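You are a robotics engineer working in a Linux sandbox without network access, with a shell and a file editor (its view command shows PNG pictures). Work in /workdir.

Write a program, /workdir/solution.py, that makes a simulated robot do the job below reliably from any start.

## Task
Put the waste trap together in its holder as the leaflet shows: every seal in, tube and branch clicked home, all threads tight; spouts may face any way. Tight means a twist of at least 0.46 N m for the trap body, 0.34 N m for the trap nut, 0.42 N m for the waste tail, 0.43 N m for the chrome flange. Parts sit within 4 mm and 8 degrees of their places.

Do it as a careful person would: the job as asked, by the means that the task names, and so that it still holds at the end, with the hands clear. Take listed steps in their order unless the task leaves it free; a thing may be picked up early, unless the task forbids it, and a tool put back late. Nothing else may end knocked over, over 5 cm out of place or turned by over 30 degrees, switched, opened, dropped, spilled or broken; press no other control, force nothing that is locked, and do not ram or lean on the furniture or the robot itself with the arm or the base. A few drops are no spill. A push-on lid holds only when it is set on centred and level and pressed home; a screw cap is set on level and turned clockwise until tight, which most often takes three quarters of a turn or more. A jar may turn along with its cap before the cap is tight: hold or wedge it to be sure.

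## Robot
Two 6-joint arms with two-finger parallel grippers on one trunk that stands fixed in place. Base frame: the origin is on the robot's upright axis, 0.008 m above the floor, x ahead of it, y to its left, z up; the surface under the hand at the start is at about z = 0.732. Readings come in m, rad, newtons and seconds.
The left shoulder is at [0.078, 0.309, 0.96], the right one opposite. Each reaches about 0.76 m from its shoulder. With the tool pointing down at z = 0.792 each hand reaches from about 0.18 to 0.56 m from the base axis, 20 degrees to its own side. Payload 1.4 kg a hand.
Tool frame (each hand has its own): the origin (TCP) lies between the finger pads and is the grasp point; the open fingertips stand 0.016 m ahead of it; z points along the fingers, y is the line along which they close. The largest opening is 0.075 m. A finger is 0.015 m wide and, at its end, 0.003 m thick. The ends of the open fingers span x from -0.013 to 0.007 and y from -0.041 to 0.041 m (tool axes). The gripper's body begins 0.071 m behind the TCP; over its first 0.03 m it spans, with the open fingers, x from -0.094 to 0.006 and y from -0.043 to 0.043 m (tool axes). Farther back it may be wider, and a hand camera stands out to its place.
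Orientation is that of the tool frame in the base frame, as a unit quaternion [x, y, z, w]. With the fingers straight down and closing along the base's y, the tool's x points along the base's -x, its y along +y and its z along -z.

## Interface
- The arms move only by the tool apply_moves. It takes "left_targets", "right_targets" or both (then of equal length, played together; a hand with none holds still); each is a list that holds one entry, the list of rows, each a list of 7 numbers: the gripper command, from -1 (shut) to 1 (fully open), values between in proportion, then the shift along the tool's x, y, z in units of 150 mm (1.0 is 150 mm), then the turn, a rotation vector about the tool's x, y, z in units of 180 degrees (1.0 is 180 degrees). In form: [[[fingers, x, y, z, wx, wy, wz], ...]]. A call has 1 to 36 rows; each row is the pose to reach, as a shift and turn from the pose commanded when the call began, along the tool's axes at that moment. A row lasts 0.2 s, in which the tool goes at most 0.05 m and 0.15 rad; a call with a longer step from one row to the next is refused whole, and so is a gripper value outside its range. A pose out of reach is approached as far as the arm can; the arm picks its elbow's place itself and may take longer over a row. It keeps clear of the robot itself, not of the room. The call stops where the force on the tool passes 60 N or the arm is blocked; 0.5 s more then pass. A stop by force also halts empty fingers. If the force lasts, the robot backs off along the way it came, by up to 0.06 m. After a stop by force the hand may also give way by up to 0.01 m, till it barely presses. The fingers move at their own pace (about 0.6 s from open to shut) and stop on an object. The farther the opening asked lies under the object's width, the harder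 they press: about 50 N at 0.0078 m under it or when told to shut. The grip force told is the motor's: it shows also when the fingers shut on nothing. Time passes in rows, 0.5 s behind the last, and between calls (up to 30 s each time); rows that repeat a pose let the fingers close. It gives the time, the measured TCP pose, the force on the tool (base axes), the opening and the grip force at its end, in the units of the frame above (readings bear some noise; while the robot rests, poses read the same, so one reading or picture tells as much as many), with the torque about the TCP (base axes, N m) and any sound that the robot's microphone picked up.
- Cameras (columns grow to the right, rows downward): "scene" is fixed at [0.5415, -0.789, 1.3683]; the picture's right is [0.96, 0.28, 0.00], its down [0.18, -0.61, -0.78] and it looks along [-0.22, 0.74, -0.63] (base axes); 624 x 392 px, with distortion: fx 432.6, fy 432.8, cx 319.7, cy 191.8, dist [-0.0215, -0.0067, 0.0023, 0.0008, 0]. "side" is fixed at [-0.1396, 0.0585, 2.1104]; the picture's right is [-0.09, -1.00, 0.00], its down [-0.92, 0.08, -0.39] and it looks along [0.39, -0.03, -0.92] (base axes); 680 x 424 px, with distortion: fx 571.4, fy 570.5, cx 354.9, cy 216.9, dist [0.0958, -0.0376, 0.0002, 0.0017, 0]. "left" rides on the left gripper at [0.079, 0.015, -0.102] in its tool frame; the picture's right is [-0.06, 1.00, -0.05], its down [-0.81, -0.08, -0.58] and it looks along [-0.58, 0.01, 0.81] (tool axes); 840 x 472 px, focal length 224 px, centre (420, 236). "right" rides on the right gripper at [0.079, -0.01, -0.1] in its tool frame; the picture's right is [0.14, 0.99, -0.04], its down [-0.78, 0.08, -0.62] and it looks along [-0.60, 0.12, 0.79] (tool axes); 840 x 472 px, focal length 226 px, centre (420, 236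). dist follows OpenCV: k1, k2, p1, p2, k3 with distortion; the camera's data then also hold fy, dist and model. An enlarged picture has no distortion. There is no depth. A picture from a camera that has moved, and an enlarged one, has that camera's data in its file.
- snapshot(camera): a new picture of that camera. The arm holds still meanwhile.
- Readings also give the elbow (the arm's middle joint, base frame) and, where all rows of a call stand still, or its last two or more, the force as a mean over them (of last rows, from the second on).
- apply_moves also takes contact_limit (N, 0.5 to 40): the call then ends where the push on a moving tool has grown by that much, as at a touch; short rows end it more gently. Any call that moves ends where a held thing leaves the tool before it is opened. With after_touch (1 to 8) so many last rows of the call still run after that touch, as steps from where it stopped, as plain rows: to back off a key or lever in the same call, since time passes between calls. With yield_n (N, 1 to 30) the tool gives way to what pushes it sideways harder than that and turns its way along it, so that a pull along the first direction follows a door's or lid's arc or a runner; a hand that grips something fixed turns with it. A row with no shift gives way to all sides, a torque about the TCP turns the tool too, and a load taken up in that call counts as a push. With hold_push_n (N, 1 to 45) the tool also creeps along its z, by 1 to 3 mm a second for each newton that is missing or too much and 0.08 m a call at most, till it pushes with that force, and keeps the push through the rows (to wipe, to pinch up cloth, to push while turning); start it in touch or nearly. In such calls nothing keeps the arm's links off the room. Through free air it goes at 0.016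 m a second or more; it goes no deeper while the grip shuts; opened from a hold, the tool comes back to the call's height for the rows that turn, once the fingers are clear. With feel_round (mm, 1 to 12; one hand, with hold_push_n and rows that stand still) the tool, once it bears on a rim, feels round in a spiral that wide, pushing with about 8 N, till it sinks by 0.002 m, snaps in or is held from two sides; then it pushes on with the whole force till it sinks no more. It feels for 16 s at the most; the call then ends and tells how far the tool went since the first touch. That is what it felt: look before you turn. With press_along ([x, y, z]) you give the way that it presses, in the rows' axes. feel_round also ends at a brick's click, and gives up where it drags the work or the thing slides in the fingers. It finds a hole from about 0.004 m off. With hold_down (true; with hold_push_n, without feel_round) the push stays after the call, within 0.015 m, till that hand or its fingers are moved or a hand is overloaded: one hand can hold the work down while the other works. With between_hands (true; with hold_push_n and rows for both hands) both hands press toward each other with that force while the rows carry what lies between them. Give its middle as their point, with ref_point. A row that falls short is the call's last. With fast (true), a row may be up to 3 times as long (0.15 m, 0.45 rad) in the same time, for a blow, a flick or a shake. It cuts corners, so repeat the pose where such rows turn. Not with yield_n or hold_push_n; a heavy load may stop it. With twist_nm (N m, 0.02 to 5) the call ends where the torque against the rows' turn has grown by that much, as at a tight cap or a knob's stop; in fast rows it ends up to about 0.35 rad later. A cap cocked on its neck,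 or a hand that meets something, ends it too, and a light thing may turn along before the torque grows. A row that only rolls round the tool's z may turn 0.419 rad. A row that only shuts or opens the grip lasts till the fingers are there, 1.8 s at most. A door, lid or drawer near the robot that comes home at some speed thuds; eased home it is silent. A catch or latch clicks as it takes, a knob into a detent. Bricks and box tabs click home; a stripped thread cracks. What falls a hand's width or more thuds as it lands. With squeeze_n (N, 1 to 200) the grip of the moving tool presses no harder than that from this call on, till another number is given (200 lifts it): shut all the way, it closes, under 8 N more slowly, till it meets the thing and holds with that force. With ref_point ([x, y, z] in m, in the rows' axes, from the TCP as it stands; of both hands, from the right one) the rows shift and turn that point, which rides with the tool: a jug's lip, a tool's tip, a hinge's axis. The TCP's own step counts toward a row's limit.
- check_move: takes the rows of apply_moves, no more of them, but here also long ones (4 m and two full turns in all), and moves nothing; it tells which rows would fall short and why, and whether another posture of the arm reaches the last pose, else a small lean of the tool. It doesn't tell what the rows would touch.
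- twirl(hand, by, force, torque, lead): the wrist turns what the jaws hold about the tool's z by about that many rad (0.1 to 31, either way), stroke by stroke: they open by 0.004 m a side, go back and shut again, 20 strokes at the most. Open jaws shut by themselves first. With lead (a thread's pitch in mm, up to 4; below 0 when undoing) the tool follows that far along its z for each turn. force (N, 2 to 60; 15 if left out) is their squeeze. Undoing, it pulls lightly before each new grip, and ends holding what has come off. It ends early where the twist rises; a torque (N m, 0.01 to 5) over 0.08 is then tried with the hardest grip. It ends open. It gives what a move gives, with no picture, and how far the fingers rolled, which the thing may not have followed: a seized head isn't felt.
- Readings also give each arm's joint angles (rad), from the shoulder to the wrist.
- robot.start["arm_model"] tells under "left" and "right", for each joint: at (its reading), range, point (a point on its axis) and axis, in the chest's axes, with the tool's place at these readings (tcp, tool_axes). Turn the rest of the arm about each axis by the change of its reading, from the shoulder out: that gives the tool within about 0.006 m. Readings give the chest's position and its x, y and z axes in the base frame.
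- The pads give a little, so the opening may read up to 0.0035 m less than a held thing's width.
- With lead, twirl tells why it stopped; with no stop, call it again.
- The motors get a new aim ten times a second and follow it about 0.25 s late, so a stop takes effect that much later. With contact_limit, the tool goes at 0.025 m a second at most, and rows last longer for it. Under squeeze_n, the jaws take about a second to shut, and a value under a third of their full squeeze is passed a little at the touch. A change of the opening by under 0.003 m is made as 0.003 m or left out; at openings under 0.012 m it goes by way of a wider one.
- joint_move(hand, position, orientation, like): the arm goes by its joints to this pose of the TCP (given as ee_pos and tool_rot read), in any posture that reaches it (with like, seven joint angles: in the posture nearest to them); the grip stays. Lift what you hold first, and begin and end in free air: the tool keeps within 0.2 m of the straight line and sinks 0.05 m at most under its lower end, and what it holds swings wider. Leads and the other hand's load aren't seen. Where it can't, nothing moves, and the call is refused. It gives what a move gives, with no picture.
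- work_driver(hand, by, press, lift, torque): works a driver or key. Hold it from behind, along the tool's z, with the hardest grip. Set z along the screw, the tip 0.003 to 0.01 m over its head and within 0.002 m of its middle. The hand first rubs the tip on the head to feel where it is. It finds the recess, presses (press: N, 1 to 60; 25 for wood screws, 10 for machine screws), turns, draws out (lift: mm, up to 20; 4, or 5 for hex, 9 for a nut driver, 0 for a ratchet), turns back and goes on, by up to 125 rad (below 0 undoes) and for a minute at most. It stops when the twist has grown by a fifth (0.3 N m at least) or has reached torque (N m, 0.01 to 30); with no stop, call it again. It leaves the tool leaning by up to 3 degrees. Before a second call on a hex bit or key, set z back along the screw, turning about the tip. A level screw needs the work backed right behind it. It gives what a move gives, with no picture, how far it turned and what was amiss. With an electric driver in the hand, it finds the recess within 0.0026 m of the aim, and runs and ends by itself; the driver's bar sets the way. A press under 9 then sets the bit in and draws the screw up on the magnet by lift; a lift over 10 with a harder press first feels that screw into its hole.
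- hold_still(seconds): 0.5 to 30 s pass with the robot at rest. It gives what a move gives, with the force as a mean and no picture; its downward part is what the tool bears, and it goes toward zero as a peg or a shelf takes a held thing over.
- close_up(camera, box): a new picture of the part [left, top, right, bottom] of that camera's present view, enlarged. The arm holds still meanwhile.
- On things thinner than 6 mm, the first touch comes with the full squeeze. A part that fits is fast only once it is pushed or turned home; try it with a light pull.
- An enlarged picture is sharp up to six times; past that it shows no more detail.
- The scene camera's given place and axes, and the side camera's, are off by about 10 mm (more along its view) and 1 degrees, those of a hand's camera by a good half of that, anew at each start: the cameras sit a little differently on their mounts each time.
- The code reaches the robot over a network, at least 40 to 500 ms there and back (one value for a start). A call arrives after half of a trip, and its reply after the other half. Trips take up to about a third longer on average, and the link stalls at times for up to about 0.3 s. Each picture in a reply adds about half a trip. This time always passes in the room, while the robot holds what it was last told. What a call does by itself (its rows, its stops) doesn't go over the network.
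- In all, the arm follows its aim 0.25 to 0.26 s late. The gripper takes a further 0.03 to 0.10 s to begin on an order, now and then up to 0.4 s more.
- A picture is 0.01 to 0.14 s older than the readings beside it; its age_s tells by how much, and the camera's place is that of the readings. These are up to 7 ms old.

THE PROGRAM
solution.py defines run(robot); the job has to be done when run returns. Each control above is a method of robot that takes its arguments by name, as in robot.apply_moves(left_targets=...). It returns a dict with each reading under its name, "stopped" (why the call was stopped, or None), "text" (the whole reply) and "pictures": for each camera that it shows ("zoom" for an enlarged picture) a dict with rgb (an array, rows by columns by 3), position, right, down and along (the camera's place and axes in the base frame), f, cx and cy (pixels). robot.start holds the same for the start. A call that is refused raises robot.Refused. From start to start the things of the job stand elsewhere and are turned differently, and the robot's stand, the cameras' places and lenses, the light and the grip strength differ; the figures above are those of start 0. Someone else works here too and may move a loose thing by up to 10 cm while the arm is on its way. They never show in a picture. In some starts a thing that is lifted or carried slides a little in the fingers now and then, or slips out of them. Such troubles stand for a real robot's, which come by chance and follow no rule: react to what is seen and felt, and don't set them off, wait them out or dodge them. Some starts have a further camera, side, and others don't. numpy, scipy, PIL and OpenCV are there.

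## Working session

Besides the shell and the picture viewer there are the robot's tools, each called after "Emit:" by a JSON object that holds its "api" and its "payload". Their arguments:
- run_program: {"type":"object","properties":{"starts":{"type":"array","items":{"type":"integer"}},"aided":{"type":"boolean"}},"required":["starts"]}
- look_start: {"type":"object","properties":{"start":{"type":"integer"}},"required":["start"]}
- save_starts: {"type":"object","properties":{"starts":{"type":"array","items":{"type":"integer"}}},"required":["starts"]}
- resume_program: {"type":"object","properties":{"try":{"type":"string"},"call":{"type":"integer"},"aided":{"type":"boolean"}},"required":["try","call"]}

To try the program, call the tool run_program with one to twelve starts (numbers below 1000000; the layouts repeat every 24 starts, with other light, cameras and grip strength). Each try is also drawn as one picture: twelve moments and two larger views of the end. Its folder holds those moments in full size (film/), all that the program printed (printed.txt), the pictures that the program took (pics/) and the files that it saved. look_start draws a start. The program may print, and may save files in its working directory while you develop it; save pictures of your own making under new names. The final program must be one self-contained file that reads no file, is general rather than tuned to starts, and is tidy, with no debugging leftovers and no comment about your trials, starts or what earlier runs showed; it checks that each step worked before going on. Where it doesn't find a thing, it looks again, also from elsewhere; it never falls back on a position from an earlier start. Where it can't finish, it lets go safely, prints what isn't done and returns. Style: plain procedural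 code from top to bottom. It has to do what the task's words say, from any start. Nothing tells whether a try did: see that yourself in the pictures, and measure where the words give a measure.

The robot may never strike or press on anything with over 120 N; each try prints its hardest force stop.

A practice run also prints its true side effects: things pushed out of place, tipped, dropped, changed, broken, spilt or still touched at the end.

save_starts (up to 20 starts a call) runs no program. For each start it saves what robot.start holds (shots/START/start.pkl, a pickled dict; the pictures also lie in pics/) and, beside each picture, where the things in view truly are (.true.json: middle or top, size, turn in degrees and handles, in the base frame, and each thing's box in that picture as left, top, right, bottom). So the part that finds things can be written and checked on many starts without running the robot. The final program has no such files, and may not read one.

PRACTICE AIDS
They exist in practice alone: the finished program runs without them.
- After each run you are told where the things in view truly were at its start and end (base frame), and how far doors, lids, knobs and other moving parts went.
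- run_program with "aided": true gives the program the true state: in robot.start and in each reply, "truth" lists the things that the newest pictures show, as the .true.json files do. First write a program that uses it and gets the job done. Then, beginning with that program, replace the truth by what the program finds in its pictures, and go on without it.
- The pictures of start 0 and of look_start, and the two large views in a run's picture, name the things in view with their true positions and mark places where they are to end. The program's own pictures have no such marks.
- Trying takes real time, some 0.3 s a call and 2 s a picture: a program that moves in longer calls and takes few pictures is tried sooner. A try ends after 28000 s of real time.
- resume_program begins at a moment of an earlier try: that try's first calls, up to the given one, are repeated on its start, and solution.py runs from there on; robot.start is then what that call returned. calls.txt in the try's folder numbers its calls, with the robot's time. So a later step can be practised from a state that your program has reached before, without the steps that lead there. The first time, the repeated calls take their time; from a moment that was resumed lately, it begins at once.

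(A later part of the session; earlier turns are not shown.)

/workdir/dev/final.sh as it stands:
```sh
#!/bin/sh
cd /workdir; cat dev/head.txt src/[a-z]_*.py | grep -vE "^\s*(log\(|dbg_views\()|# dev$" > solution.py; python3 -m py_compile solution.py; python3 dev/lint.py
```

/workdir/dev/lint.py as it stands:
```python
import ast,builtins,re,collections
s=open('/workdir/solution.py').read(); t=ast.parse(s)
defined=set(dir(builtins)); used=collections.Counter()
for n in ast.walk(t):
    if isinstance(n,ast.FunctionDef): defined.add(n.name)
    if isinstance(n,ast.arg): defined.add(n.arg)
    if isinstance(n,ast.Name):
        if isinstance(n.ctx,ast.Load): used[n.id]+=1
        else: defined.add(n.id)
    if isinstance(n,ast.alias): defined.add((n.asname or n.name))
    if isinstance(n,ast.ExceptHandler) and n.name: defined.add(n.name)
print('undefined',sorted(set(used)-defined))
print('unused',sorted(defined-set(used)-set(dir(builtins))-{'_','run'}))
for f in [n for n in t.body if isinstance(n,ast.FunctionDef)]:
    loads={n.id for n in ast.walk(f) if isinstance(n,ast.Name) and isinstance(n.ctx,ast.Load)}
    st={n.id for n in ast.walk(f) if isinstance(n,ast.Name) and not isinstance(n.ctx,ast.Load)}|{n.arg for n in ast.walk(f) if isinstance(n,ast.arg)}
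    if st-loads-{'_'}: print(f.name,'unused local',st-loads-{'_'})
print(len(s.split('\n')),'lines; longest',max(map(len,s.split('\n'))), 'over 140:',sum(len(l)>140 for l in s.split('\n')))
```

```bash
cd /workdir && cat src/k_fit.py
```

```text
# ---------------------------------------------------------------- the growing trap

def stack():
    return [world["parts"][name] for name in world["fitted"] if name in world["parts"]]


def stack_axis():
    return world["parts"]["trap cup"]["axis"]


def rim_for(name):
    """The middle of the rim over or into which a part goes."""
    return top_of(world["parts"][SEATS[name][0]])


def seated(name, short=0.0):
    """A part as it stands when it is home, or short of that."""
    part = solid(name, rim_for(name) + (short - SEATS[name][1] * MM) * stack_axis(), stack_axis())
    return dict(part, spout=world["spouts"].get(name, part["spout"]))


def upper_stack():
    top = max(extent(part)[1] for part in stack() if part["name"] not in RINGS)
    return [part for part in stack() if middle_of(part)[2] > top - 0.085]


def firm_stack():
    """The trap's upper parts, without the rings that still lie loose on them."""
    parts = upper_stack()
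    while parts[-1]["name"] in RINGS:
        parts.pop()
    return parts


def move_stack(seen):
    """Take the whole trap to stand as one of its parts is seen to."""
    known = world["parts"][seen["name"]]
    shift, rotation = middle_of(seen) - middle_of(known), np.cross(known["axis"], seen["axis"])
    world["parts"].update({part["name"]: moved(part, shift, rotation, middle_of(known)) for part in stack()})


def see_stack(view, others=()):
    """Measure where the trap stands for the hand that looks, and how it leans in its holder. Loose rings count only if they fit."""
    righted = [moved(part, 0, 0.5 * np.cross(stack_axis(), UP), middle_of(upper_stack()[-1])) for part in upper_stack()]
    found, share = max((measure(righted[:count], view, [*others, *righted[count:]], 12 * MM, 10 * MM, 1 * DEG)
                        for count in {len(firm_stack()), len(righted)}), key=lambda result: result[1])
    shift = middle_of(found[-1]) - middle_of(righted[len(found) - 1])
    world["tipped"] = share < (0.18 if np.linalg.norm(shift) < 5 * MM else 0.27)
    if world["tipped"]:
        raise RuntimeError("the trap does not stand as it did")
    move_stack(found[-1])


def right_trap(name):
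    """Find the trap again and, if it has tipped in its holder, take it by its top and stand it upright."""
    upper, foot = firm_stack(), world["parts"]["trap cup"]["foot"]
    tilts = [0 * UP] + [angle * DEG * way for angle in (7, 10, 13) for way in heading(np.arange(16) * np.pi / 8)]
    for hand in sorted(HANDS, key=lambda hand: hand != nearest_hand(foot)) * 2:
        if not hover_over_trap(hand, name, 0.035):
            continue
        view = look(hand, np.concatenate([box_around(part, 0.035) for part in upper]))
        guesses = [measure([moved(part, 0, np.cross(stack_axis(), UP) + tilt, foot) for part in upper], view, (), 0.025, 0.02, 4 * DEG)[0]
                   for tilt in tilts]
        found, share = max((refine(guess, [view], tilt_spread=4 * DEG) for guess in guesses), key=lambda result: result[1])
        top = max(found, key=lambda part: top_of(part)[2])
        if share < 0.3:
            continue
        if top["axis"][2] > np.cos(4 * DEG):
            move_stack(top)
            world["tipped"] = False
            return
        axes = true_pose(hand)[1]
        grasp = top_of(top) - 8 * MM * top["axis"] - axes @ PINCH
        go(hand, [joints_for(hand, grasp + height * MM * UP, axes) for height in (45, 10, 3, 0)], speed=0.4)
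        turns = turn(np.outer([0.2, 0.5, 0.8, 1, 1], np.cross(top["axis"], UP)))
        go(hand, joints_for(hand, foot + turns @ (grasp - foot), turns @ axes), [0, 0, 0, 1, 2], grip=0)
        rise(hand, 0.045, grip=FULL_GAP)
    raise RuntimeError("the trap is not upright in its holder")


def look_at_joint(hand, part):
    return look(hand, np.r_[box_around(part, 0.01), box_around(solid("trap cup", rim_for(part["name"]) - 0.055 * UP), 0.01)])


def off_rim(part):
    """How many millimetres a part's mouth is beside the trap's axis, and how many over its rim."""
    offset = (part["foot"] + MOUTHS.get(part["name"], 0) * part["axis"] - rim_for(part["name"])) / MM
    return np.linalg.norm(np.cross(offset, stack_axis())), offset @ stack_axis()


def askew(part):
    return np.arccos(np.clip(part["axis"] @ stack_axis(), -1, 1))


def is_started(part):
    """Whether a rigid part is past its rim."""
    aside, height = off_rim(part)
    return not is_soft(part["name"]) and aside < 8 and height < -3.5 and askew(part) < 10 * DEG


def see_joint(hand):
    """Measure the held part and the trap in one picture."""
    view = look_at_joint(hand, held_part(hand))
    see_load(hand, view, upper_stack())
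    see_stack(view, [held_part(hand)])


def facing_spin(hand):
    """The spin at which the tool points at the trap the way the arm does."""
    return azimuth_of(world["parts"]["trap cup"]["foot"] - shoulder(hand))


def spin_of(hand):
    closing = true_pose(hand)[1][:, 1]
    return facing_spin(hand) + (np.arctan2(-closing[0], closing[1]) - facing_spin(hand) + np.pi) % (2 * np.pi) - np.pi


def spin_range(hand, load):
    """The spins between which a hand can turn a part on its seat."""
    spins = facing_spin(hand) + np.arange(-90, 91, 5) * DEG
    q = joints_holding(hand, load, seated(load["name"], 3 * MM)["foot"], spins)
    free = (joint_room(q) > 0.16) & (q[:, 2] > 0.75) & (clearance(hand, q, FULL_GAP, None, [load["name"], *world["fitted"]]) > 6 * MM)
    runs, count = ndimage.label(free)
    spins = spins[runs == 1 + np.bincount(runs)[1:].argmax()] if count else spins[18:19]
    return spins[0], spins[-1]


def fitting_spin(hand, load, spare=0.0):
    """Cost and spin of the best way to hold a part from over the trap down to its seat, with some reach to spare."""
    name, turns = load["name"], np.arange(-60, 61, 6) * DEG
    feet = np.linspace(seated(name)["foot"], rim_for(name) + 0.04 * UP, 3)[:, None]
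    q = joints_holding(hand, load, feet, facing_spin(hand) + turns)
    stretched = joints_holding(hand, load, feet + spare * heading(facing_spin(hand)), facing_spin(hand) + turns)
    cost = np.where(joint_room(stretched) > 0, strain(hand, q, opening_for(load), None, (name, *world["fitted"])), np.inf).max(0)
    best = (np.minimum(cost, 1000) + 4 * turns ** 2).argmin()
    return cost[best] + 4 * turns[best] ** 2, facing_spin(hand) + turns[best]


def plan_fitting(part):
    """The best way to carry a part from where it stands onto the trap: cost beyond that of the best hold, hand and hold."""
    name, options, least = part["name"], [(np.inf, None, None)], 100.0
    for hand in HANDS:
        for load in ways_to_hold(name, LEANS[(LEANS >= 0) & (LEANS <= 60)]) if part["axis"][2] > 0.7 else []:
            cost = fitting_spin(hand, load, 8 * MM)[0] + (load["lean"] / (30 * DEG) - 0.5) ** 2
            if name in (*CLICKS, "basin stopper"):
                cost += max(load["lean"] / DEG - 30, 0) / 4
            if name in TIGHT and cost < np.inf:
                cost += (50 * DEG / (np.ptp(spin_range(hand, load)) + 0.01)) ** 2
            least = min(least, cost)
            options.append((cost + best_grasp(hand, load, part)[0] if cost < np.inf else cost, hand, load))
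    cost, hand, load = min(options, key=lambda option: option[0])
    return cost - least, hand, load


def over_rim(hand, spin, low, offset, height, tilt=0.0):
    """Joint angles that hold the load's mouth over the rim, tilted down to the side low and shifted that way, in mm."""
    load = world[hand]["load"]
    axis = unit(stack_axis() + np.tan(tilt) * low)
    mouth = rim_for(load["name"]) + MM * (offset * low + height * stack_axis())
    return joints_holding(hand, load, mouth - MOUTHS.get(load["name"], 0) * axis, spin, axis)


def line_up(hand, goal, sideways=1.5, upward=3.0):
    """Bring the load to a goal over the trap, looking until the picture agrees. False if it stays far off."""
    for _ in range(3):
        settle(hand, goal(), 0.8 * sideways, 0.8 * upward)
        see_joint(hand)
        if is_at(hand, goal(), sideways, upward):
            break
    return is_at(hand, goal(), 6, 9)


# ---------------------------------------------------------------- setting a part on

def press_down(hand, depth, hardest):
    """Lower the load to a depth (mm) under the rim, twisting a little and pressing harder while it sticks.

    As long as it rides on the rim, it is also steered back toward the axis.
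    """
    spin, height, push, steer = spin_of(hand), off_rim(held_part(hand))[1], 0.0, np.zeros(3)
    for step in range(20):
        if height < 1.5 - depth or push > hardest or clicked():
            break
        aim = max(height - 7, -depth - 1)
        go(hand, [over_rim(hand, spin + 3 * DEG * (-1) ** step, steer, 1, (height + aim) / 2), over_rim(hand, spin, steer, 1, aim)], push)
        height = off_rim(held_part(hand))[1]
        log('    press aim %.1f at %.1f aside %.1f push %.1f' % (aim, height, off_rim(held_part(hand))[0], push), r1(reading(hand, 'ft_force')), rel(world[hand]['load']['name']), r1(steer[:2]))
        push = max(0.0, push + 0.27 * (height - aim))
        steer = np.clip(steer + miss(hand, over_rim(hand, spin, UP, 0, height)) / MM, -7, 7) * (-2 < height < 1.5)
    if push > 2:
        go(hand, [over_rim(hand, spin, UP, 0, height)] * 2, [push / 2, 0])


def set_on(hand):
    """Start the held part on its rim: tilted, with one edge first, then drawn home and righted.

    A seal that still hangs on the rim is first pressed over it with the level part.
    """
    name = world[hand]["load"]["name"]
    spin = fitting_spin(hand, world[hand]["load"])[1]
    side, skirt = -1 if name in GOES_INSIDE else 1, MOUTHS.get(name, 0) / MM
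    on_seal = is_soft(world["fitted"][-1]) and name not in GOES_INSIDE

    def at(offset, height, tilt=1.0):
        return over_rim(hand, spin, -heading(spin), side * offset, height, tilt * min(3.7 / BORES[name], 13 * DEG))

    travel(hand, at(0, 30, 0) if on_seal else at(3.5, 28 + skirt), rest=1)
    see_joint(hand)
    if skirt:
        go(hand, [at(3.5, height + skirt) for height in (18, 13, 11, 10)], speed=0.5)
        line_up(hand, lambda: at(3.5, 10 + skirt), 2.5, 5)
    for attempt in range(4 if on_seal else 6):
        if on_seal and attempt < (3 if name in RINGS else 1):
            go(hand, [at(0, height, 0) for height in (18, 13, 11, 10)], speed=0.5)
            if not line_up(hand, lambda: at(0, 10, 0), 1.2):
                continue
            settle(hand, at(0, 4 - min(attempt, 1), 0), 1.0, 2.5, 3)
        else:
            go(hand, [at(3.5, height) for height in (16, 11, 9, 8)], speed=0.5)
            if not line_up(hand, lambda: at(3.5, 8)):
                continue
            settle(hand, at(3.5, -0.5), 1.5, 1.3)
            pull = 3 + attempt / 2
            go(hand, [at(1.5, -1.5), at(-1, -2), at(-pull, -2.5), at(-pull, -2.5)])
            go(hand, [at(-pull, -4 - step / 2, 1 - step / 7) for step in range(8)] + [at(-1, -8, 0), at(0, -9, 0)])
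        press_down(hand, 6, 8 if on_seal else 3)
        see_load(hand, look_at_joint(hand, held_part(hand)), upper_stack())
        log('#%d started?' % DBG['n'], attempt, r1(off_rim(held_part(hand))), 'askew %.0f' % (askew(held_part(hand)) / DEG), rel(name), rel(world['fitted'][-1]))
        if is_started(held_part(hand)):
            return
        go(hand, [at(0, 4, 0), at(0, 16, 0)], speed=0.5)
    if on_seal:
        world["missing"].add(world["fitted"][-1])
    rise(hand, 0.02 + skirt * MM)
    raise RuntimeError(f"the {name} would not start on the {SEATS[name][0]}")


def hook_seal(hand):
    """Hook a seal that is held by its wall over the far side of the rim, and draw it against the neck.

    The fingers stay above the rim; when they open, the seal drops round the neck.
    """
    load = world[hand]["load"]
    name, spin = load["name"], fitting_spin(hand, load)[1]
    low = load["side"] * heading(spin + np.pi / 2)
    near, far = max(tips_under(load) / MM, 1) + 2.5, -min(4, SEATS[name][1] - 0.5)

    def at(offset, height):
        return over_rim(hand, spin, low, offset, height + (near + far) / 2, (near - far) / (2 * BORES[name]))

    travel(hand, at(2.5, 26), rest=1)
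    see_joint(hand)
    for _ in range(4):
        go(hand, [at(2.5, height) for height in (15, 11, 9, 8)], speed=0.5)
        line_up(hand, lambda: at(2.5, 7), 1.3, 2.5)
        line_up(hand, lambda: at(2.5, 0), 1.5, 1.3)
        go(hand, [at(offset, 0) for offset in (1, -0.5, -2, -2)])
        see_joint(hand)
        if is_at(hand, at(-0.5, -0.5), 1.9, 2.7):
            break
        go(hand, [at(1, 0), at(1, 4)])


def overhang(seal):
    """How far a seal's inner edge is in from its place where it is still over the rim, and in which direction from the axis."""
    name, (first, second), angles = seal["name"], across_axes(seal["axis"]), np.arange(36)[:, None] * 10 * DEG
    edge = seal["foot"] - rim_for(name) + BORES[name] * MM * (np.cos(angles) * first + np.sin(angles) * second)
    inward = np.where(edge[:, 2] > -1 * MM, BORES[name] * MM - np.hypot(edge[:, 0], edge[:, 1]), -1)
    return inward.max(), unit(edge[inward.argmax()] * [1, 1, 0])


def nudge_seal(hand, seal):
    """Free a seal that hangs on the rim by spreading the tilted fingers: one braces in the bore, the other pushes the seal off."""
    name, (inward, way) = seal["name"], overhang(seal)
    radii, heights = np.transpose(SECTIONS[SEATS[name][0]])
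    span = BORES[name] + radii[heights > heights.max() - 2].min()
    hold = as_held(name, np.arcsin(-true_pose(hand)[1][2, 0]))
    offset = min(BORES[name] - span / 2, BORES[name] - 8 - inward / MM) * MM * way + tips_under(hold) * UP
    spin = spin_of(hand) + np.arange(-90, 91, 10) * DEG

    def at(height):
        return joints_holding(hand, hold, rim_for(name) + offset + height * MM * UP, spin, unit(UP - 6 / span * way))

    cost = np.minimum(strain(hand, np.array([at(0), at(30)]), span * MM, None, (name, *world["fitted"])).max(0), 100)
    spin = spin[(cost + (spin - spin_of(hand)) ** 2 + 8 * (heading(spin) @ way) ** 2).argmin()]
    travel(hand, at(30))
    go(hand, [at(height) for height in (20, 14, 11, 10)], grip=0, speed=0.5)
    see_stack(look_at_joint(hand, seal), [seal])
    go(hand, [at(height) for height in (6, 4, 3)], speed=0.5)
    for height in (0.3, -0.9):
        settle(hand, at(height), 1.2, 0.7, 6)
        if is_at(hand, at(height), 2.5, 2):
            command(hand, [], grip=(span - 6) * MM)
            log('#%d spread' % DBG['n'], height, r1(miss(hand, at(height)), -1e3), r1([span - 6, reading(hand, 'finger_gap') / MM]), 'mis %.2f cost %.1f' % (heading(spin) @ way, cost.min()), DBG.get('peek', lambda *a: '')(hand, 'spread'))
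            command(hand, [], grip=0)
    rise(hand, 0.035)
    command(hand, [], grip=FULL_GAP)


def locate_on_trap(name, view):
    """The likeliest pose of a part between its rim and its seat, and a score for it."""
    guesses = [seated(name, short) for short in np.arange(0, SEATS[name][1] + 4, 6) * MM]
    if name in RINGS:
        for tilt, aside, depth in ((15 * DEG, 0.1, 5), (35 * DEG, 0.3, 7), (83 * DEG, 0.85, 17)):
            hanging = seated(name, (SEATS[name][1] - depth) * MM)
            guesses += [moved(hanging, aside * radius_of(name) * low, tilt * np.cross(UP, low))
                        for low in heading(np.arange(12) * 30 * DEG)]
        return locate_ring(guesses, view, upper_stack())
    found = [measure([guess], view, upper_stack(), 5 * MM, 3 * MM, 3 * DEG) for guess in guesses]
    return max(((part, share * colour_share(part, view, upper_stack())) for (part,), share in found), key=lambda result: result[1])


def see_on_trap(hand, name):
    """Look for a part on the trap; false if it is not there."""
    view = look_at_joint(hand, seated(name, SEATS[name][1] * MM))
    world["missing"].add(name)
    world["parts"][name] = seated(name)
    see_stack(view, [] if name in RINGS else [seated(name)])
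    part, score = locate_on_trap(name, view)
    log('#%d on trap' % DBG['n'], name, r1(off_rim(part)), round(askew(part) / DEG), round(float(score), 2), 'oh %.1f' % (overhang(part)[0] / MM), rel(name))
    if score > 0.25:
        world["missing"].discard(name)
        world["parts"][name] = part
    return score > 0.25


def sits_well(part):
    """Whether a part is in its place; a ring or the collar need only be on its neck, for the next part takes it along."""
    name, (aside, height) = part["name"], off_rim(part)
    if is_soft(name):
        allowed = (0.075 * BORES[name] + 0.25 * part.get("nudges", 0)) * MM
        return aside < 5 and height < 3 and askew(part) < 25 * DEG and overhang(part)[0] < allowed
    if name in (*RINGS, "overflow collar"):
        return aside < 5 and height < -5
    if name == "basin stopper" and world["popped"]:
        return False
    return aside < 4 and abs((part["foot"] - seated(name)["foot"]) @ stack_axis()) < 2 * MM and askew(part) < 7 * DEG


def is_on_trap(hand, name):
    """Look for a part on the trap, and centre it there if it is a seal."""
    for nudges in range(5):
        if not see_on_trap(hand, name):
            return False
        part = world["parts"][name] = dict(world["parts"][name], nudges=nudges)
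        if not is_soft(name) or sits_well(part) or askew(part) > 55 * DEG or nudges == 4:
            return True
        nudge_seal(hand, part)


# ---------------------------------------------------------------- clicks and threads

def press_home(hand, push):
    """Press once on the held part, with a push that rises and falls without a pause."""
    q = over_rim(hand, spin_of(hand), UP, 0, off_rim(held_part(hand))[1])
    pushes = np.r_[np.linspace(0, push - 3, int(push / 5))[1:], push - 1.5, push, push * np.array([0.75, 0.5, 0.3, 0.12, 0])]
    stopped = go(hand, [q] * len(pushes), pushes)
    log('#%d pressed' % DBG['n'], push, r1(off_rim(held_part(hand))), r1(reading(hand, 'ft_force')), rel(world[hand]['load']['name']))
    if stopped:
        renew_command(hand)


def press_to_click(hand):
    """Press on the held part, harder each time, until there is a click; false if none comes."""
    world["heard"] = ""
    for push in (20, 34, 46, 54, 60):
        press_home(hand, push)
        if clicked():
            break
    return clicked()


def mend_click(hand):
    """If a click joint was heard to come apart, press it home again by way of the held part, provided that this bears on it."""
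    if world["popped"] and world[hand]["load"]["name"] in ("hose branch", "waste tail", "chrome flange", "basin stopper"):
        world["popped"] = False
        press_to_click(hand)


def click_home(hand):
    """Click the held part home. A dip tube that does not click is upside down, and is taken out again."""
    name, spin, height = world[hand]["load"]["name"], spin_of(hand), off_rim(held_part(hand))[1]
    if press_to_click(hand):
        return
    if name == "dip tube":
        go(hand, [over_rim(hand, spin, UP, 0, out) for out in np.linspace(height, 25, 12)])
        put_down(hand)
        world["parts"][name] = turned_over(world["parts"][name])
    raise RuntimeError(f"the {name} did not click")


def twist_on(hand, centre):
    """The torque with which the hand twists something clockwise about an upright axis."""
    return float((reading(hand, "ft_torque") + np.cross(true_pose(hand)[0] - centre, reading(hand, "ft_force")))[2])


def screw_home(hand):
    """Turn the held part clockwise, stroke by stroke, until it is tight. Returns how far it was turned."""
    name = world[hand]["load"]["name"]
    hold = as_held(name, world[hand]["load"]["lean"])
    first, last = spin_range(hand, hold)
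    wanted, turned = TIGHT[name] + 0.35, 0.0

    def arc(end, step):
        spins = np.linspace(spin_of(hand), end, 2 + int(abs(end - spin_of(hand)) / (step * DEG)))[1:]
        return joints_holding(hand, world[hand]["load"], seated(name, THREAD_LENGTH * max(1 - turned / THREAD_TURN, 0))["foot"], spins)

    def regrip(end):
        spout, world[hand]["load"] = held_part(hand)["spout"], hold
        path = arc(end, 7)
        go(hand, path, grip=opening_for(hold))
        settle(hand, path[-1], 2.5, 2.5, 6)
        world[hand]["load"] = dict(hold, spout=spout @ true_pose(hand)[1])

    while turned < 2.5 * THREAD_TURN:
        start, path = spin_of(hand), arc(first, 7 if turned + spin_of(hand) - first < 0.75 * THREAD_TURN else 4.5)
        push = 4 if turned < 1.2 * THREAD_TURN else 9
        stopped = go(hand, [*path, path[-1]], [push] * len(path) + [0], grip=0, twist_nm=0.3)
        turned += max(start - spin_of(hand), 20 * DEG)
        log('  stroke %d..%d turned %d twist %.2f' % (start / DEG, spin_of(hand) / DEG, turned / DEG, twist_on(hand, rim_for(name))), r1(reading(hand, 'ft_force')), r1(reading(hand, 'finger_gap'), 1e3), 'STOP' if stopped else '', rel(name), yaws())
        stiff = stopped or twist_on(hand, rim_for(name)) > 0.4
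        mend_click(hand)
        if stiff:
            regrip(min(last, (first + last) / 2 + 20 * DEG))
            command(hand, [], grip=0)
            start, twist = spin_of(hand), 0.0
            for _ in range(12):
                go(hand, arc(spin_of(hand) - 3.5 * DEG, 2), 4, twist)
                twist = max(twist_on(hand, rim_for(name)), 0)
                log('    proof %.1f %.2f' % (spin_of(hand) / DEG, twist), r1(reading(hand, 'ft_force')), rel(name), yaws())
                if twist > wanted or spin_of(hand) < first:
                    break
            go(hand, [*arc(spin_of(hand), 2)] * 2, [2, 0], [twist / 2, 0])
            turned += max(start - spin_of(hand), 0)
            if twist > wanted:
                return turned
        regrip(last)
    command(hand, [], grip=0)
    world["popped"] |= "hose branch" in world["fitted"]  # a branch that is not clicked home turns along
    raise RuntimeError(f"the {name} does not get tight")


# ---------------------------------------------------------------- the job

def attach(hand, attempt):
    """Fit the held part to the trap, let go of it and check that it sits in its place."""
    name, world["heard"] = world[hand]["load"]["name"], ""
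    if is_soft(name):
        hook_seal(hand)
    else:
        if not is_started(held_part(hand)):
            set_on(hand)
        short = THREAD_LENGTH if name in TIGHT else max(tips_under(world[hand]["load"]) + 1.5 * MM, 0)
        press_down(hand, SEATS[name][1] - (MOUTHS.get(name, 0) + short) / MM, 10)
        world["parts"].update({below: seated(below) for below in world["fitted"][1:]})
    if name in CLICKS and not clicked():
        click_home(hand)
    if name == "basin stopper":
        press_home(hand, min(44 + 8 * attempt, 60))
    if name not in TIGHT:
        mend_click(hand)
    felt_home = name in CLICKS or (name in TIGHT and screw_home(hand) > 0.8 * THREAD_TURN)
    world["spouts"][name] = held_part(hand)["spout"]
    let_go(hand, seated(name))
    if not felt_home and not (is_on_trap(hand, name) and sits_well(world["parts"][name])):
        raise RuntimeError(f"the {name} does not sit in its place")


def free_hands():
    """Let go safely of whatever is held."""
    for hand in (hand for hand in HANDS if world[hand]["load"]):
        if is_started(held_part(hand)):
            let_go(hand, held_part(hand))
        else:
            put_down(hand)


def fit(name):
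    """Find, fetch and attach a part, trying again after a mishap."""
    patience = world["reply"]["time_s"] + 600
    world.update(missed=[], refuted=[])
    for attempt in range(8):
        if world["fitted"][-1] in world["missing"]:
            fit(world["fitted"].pop())
        try:
            free_hands()
            if world["tipped"]:
                right_trap(name)
            lost = name in world["missing"] or name not in world["parts"]
            if lost:
                search(name)
            if name == "dip tube" and (lost or attempt == 0):
                orient_tube()
            if name in (*TIGHT, *CLICKS) or not sits_well(world["parts"][name]):
                attach(fetch(name), attempt)
            if not is_soft(name):
                world["parts"][name] = seated(name)
            world["fitted"].append(name)
            return
        except (RuntimeError, world["robot"].Refused) as trouble:
            print(f"Mishap: {trouble}.")
        if world["reply"]["time_s"] > patience:
            break
    raise RuntimeError(f"the {name} could not be fitted")
```

```bash
cd /workdir && timeout 550 python3 dev/mock.py 5 2>&1 | tail -15; sh dev/final.sh; grep -c DBG solution.py; cp solution.py dev/solution_067.py
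```

```text
5 total 712 290 90 ['black 19s 11c 7p cpu0', 'trap 94s 28c 5p cpu1', 'dip 59s 29c 12p cpu3', 'red 18s 10c 7p cpu0', 'yellow 22s 15c 6p cpu0', 'trap 102s 34c 6p cpu1', 'hose 21s 11c 5p cpu0', 'blue 54s 29c 10p cpu2', 'waste 104s 34c 5p cpu1', 'overflow 59s 31c 9p cpu1', 'orange 19s 10c 7p cpu0', 'chrome 109s 35c 5p cpu1', 'basin 25s 12c 6p cpu0']
undefined []
unused []
2316 lines; longest 140 over 140: 0
0
```

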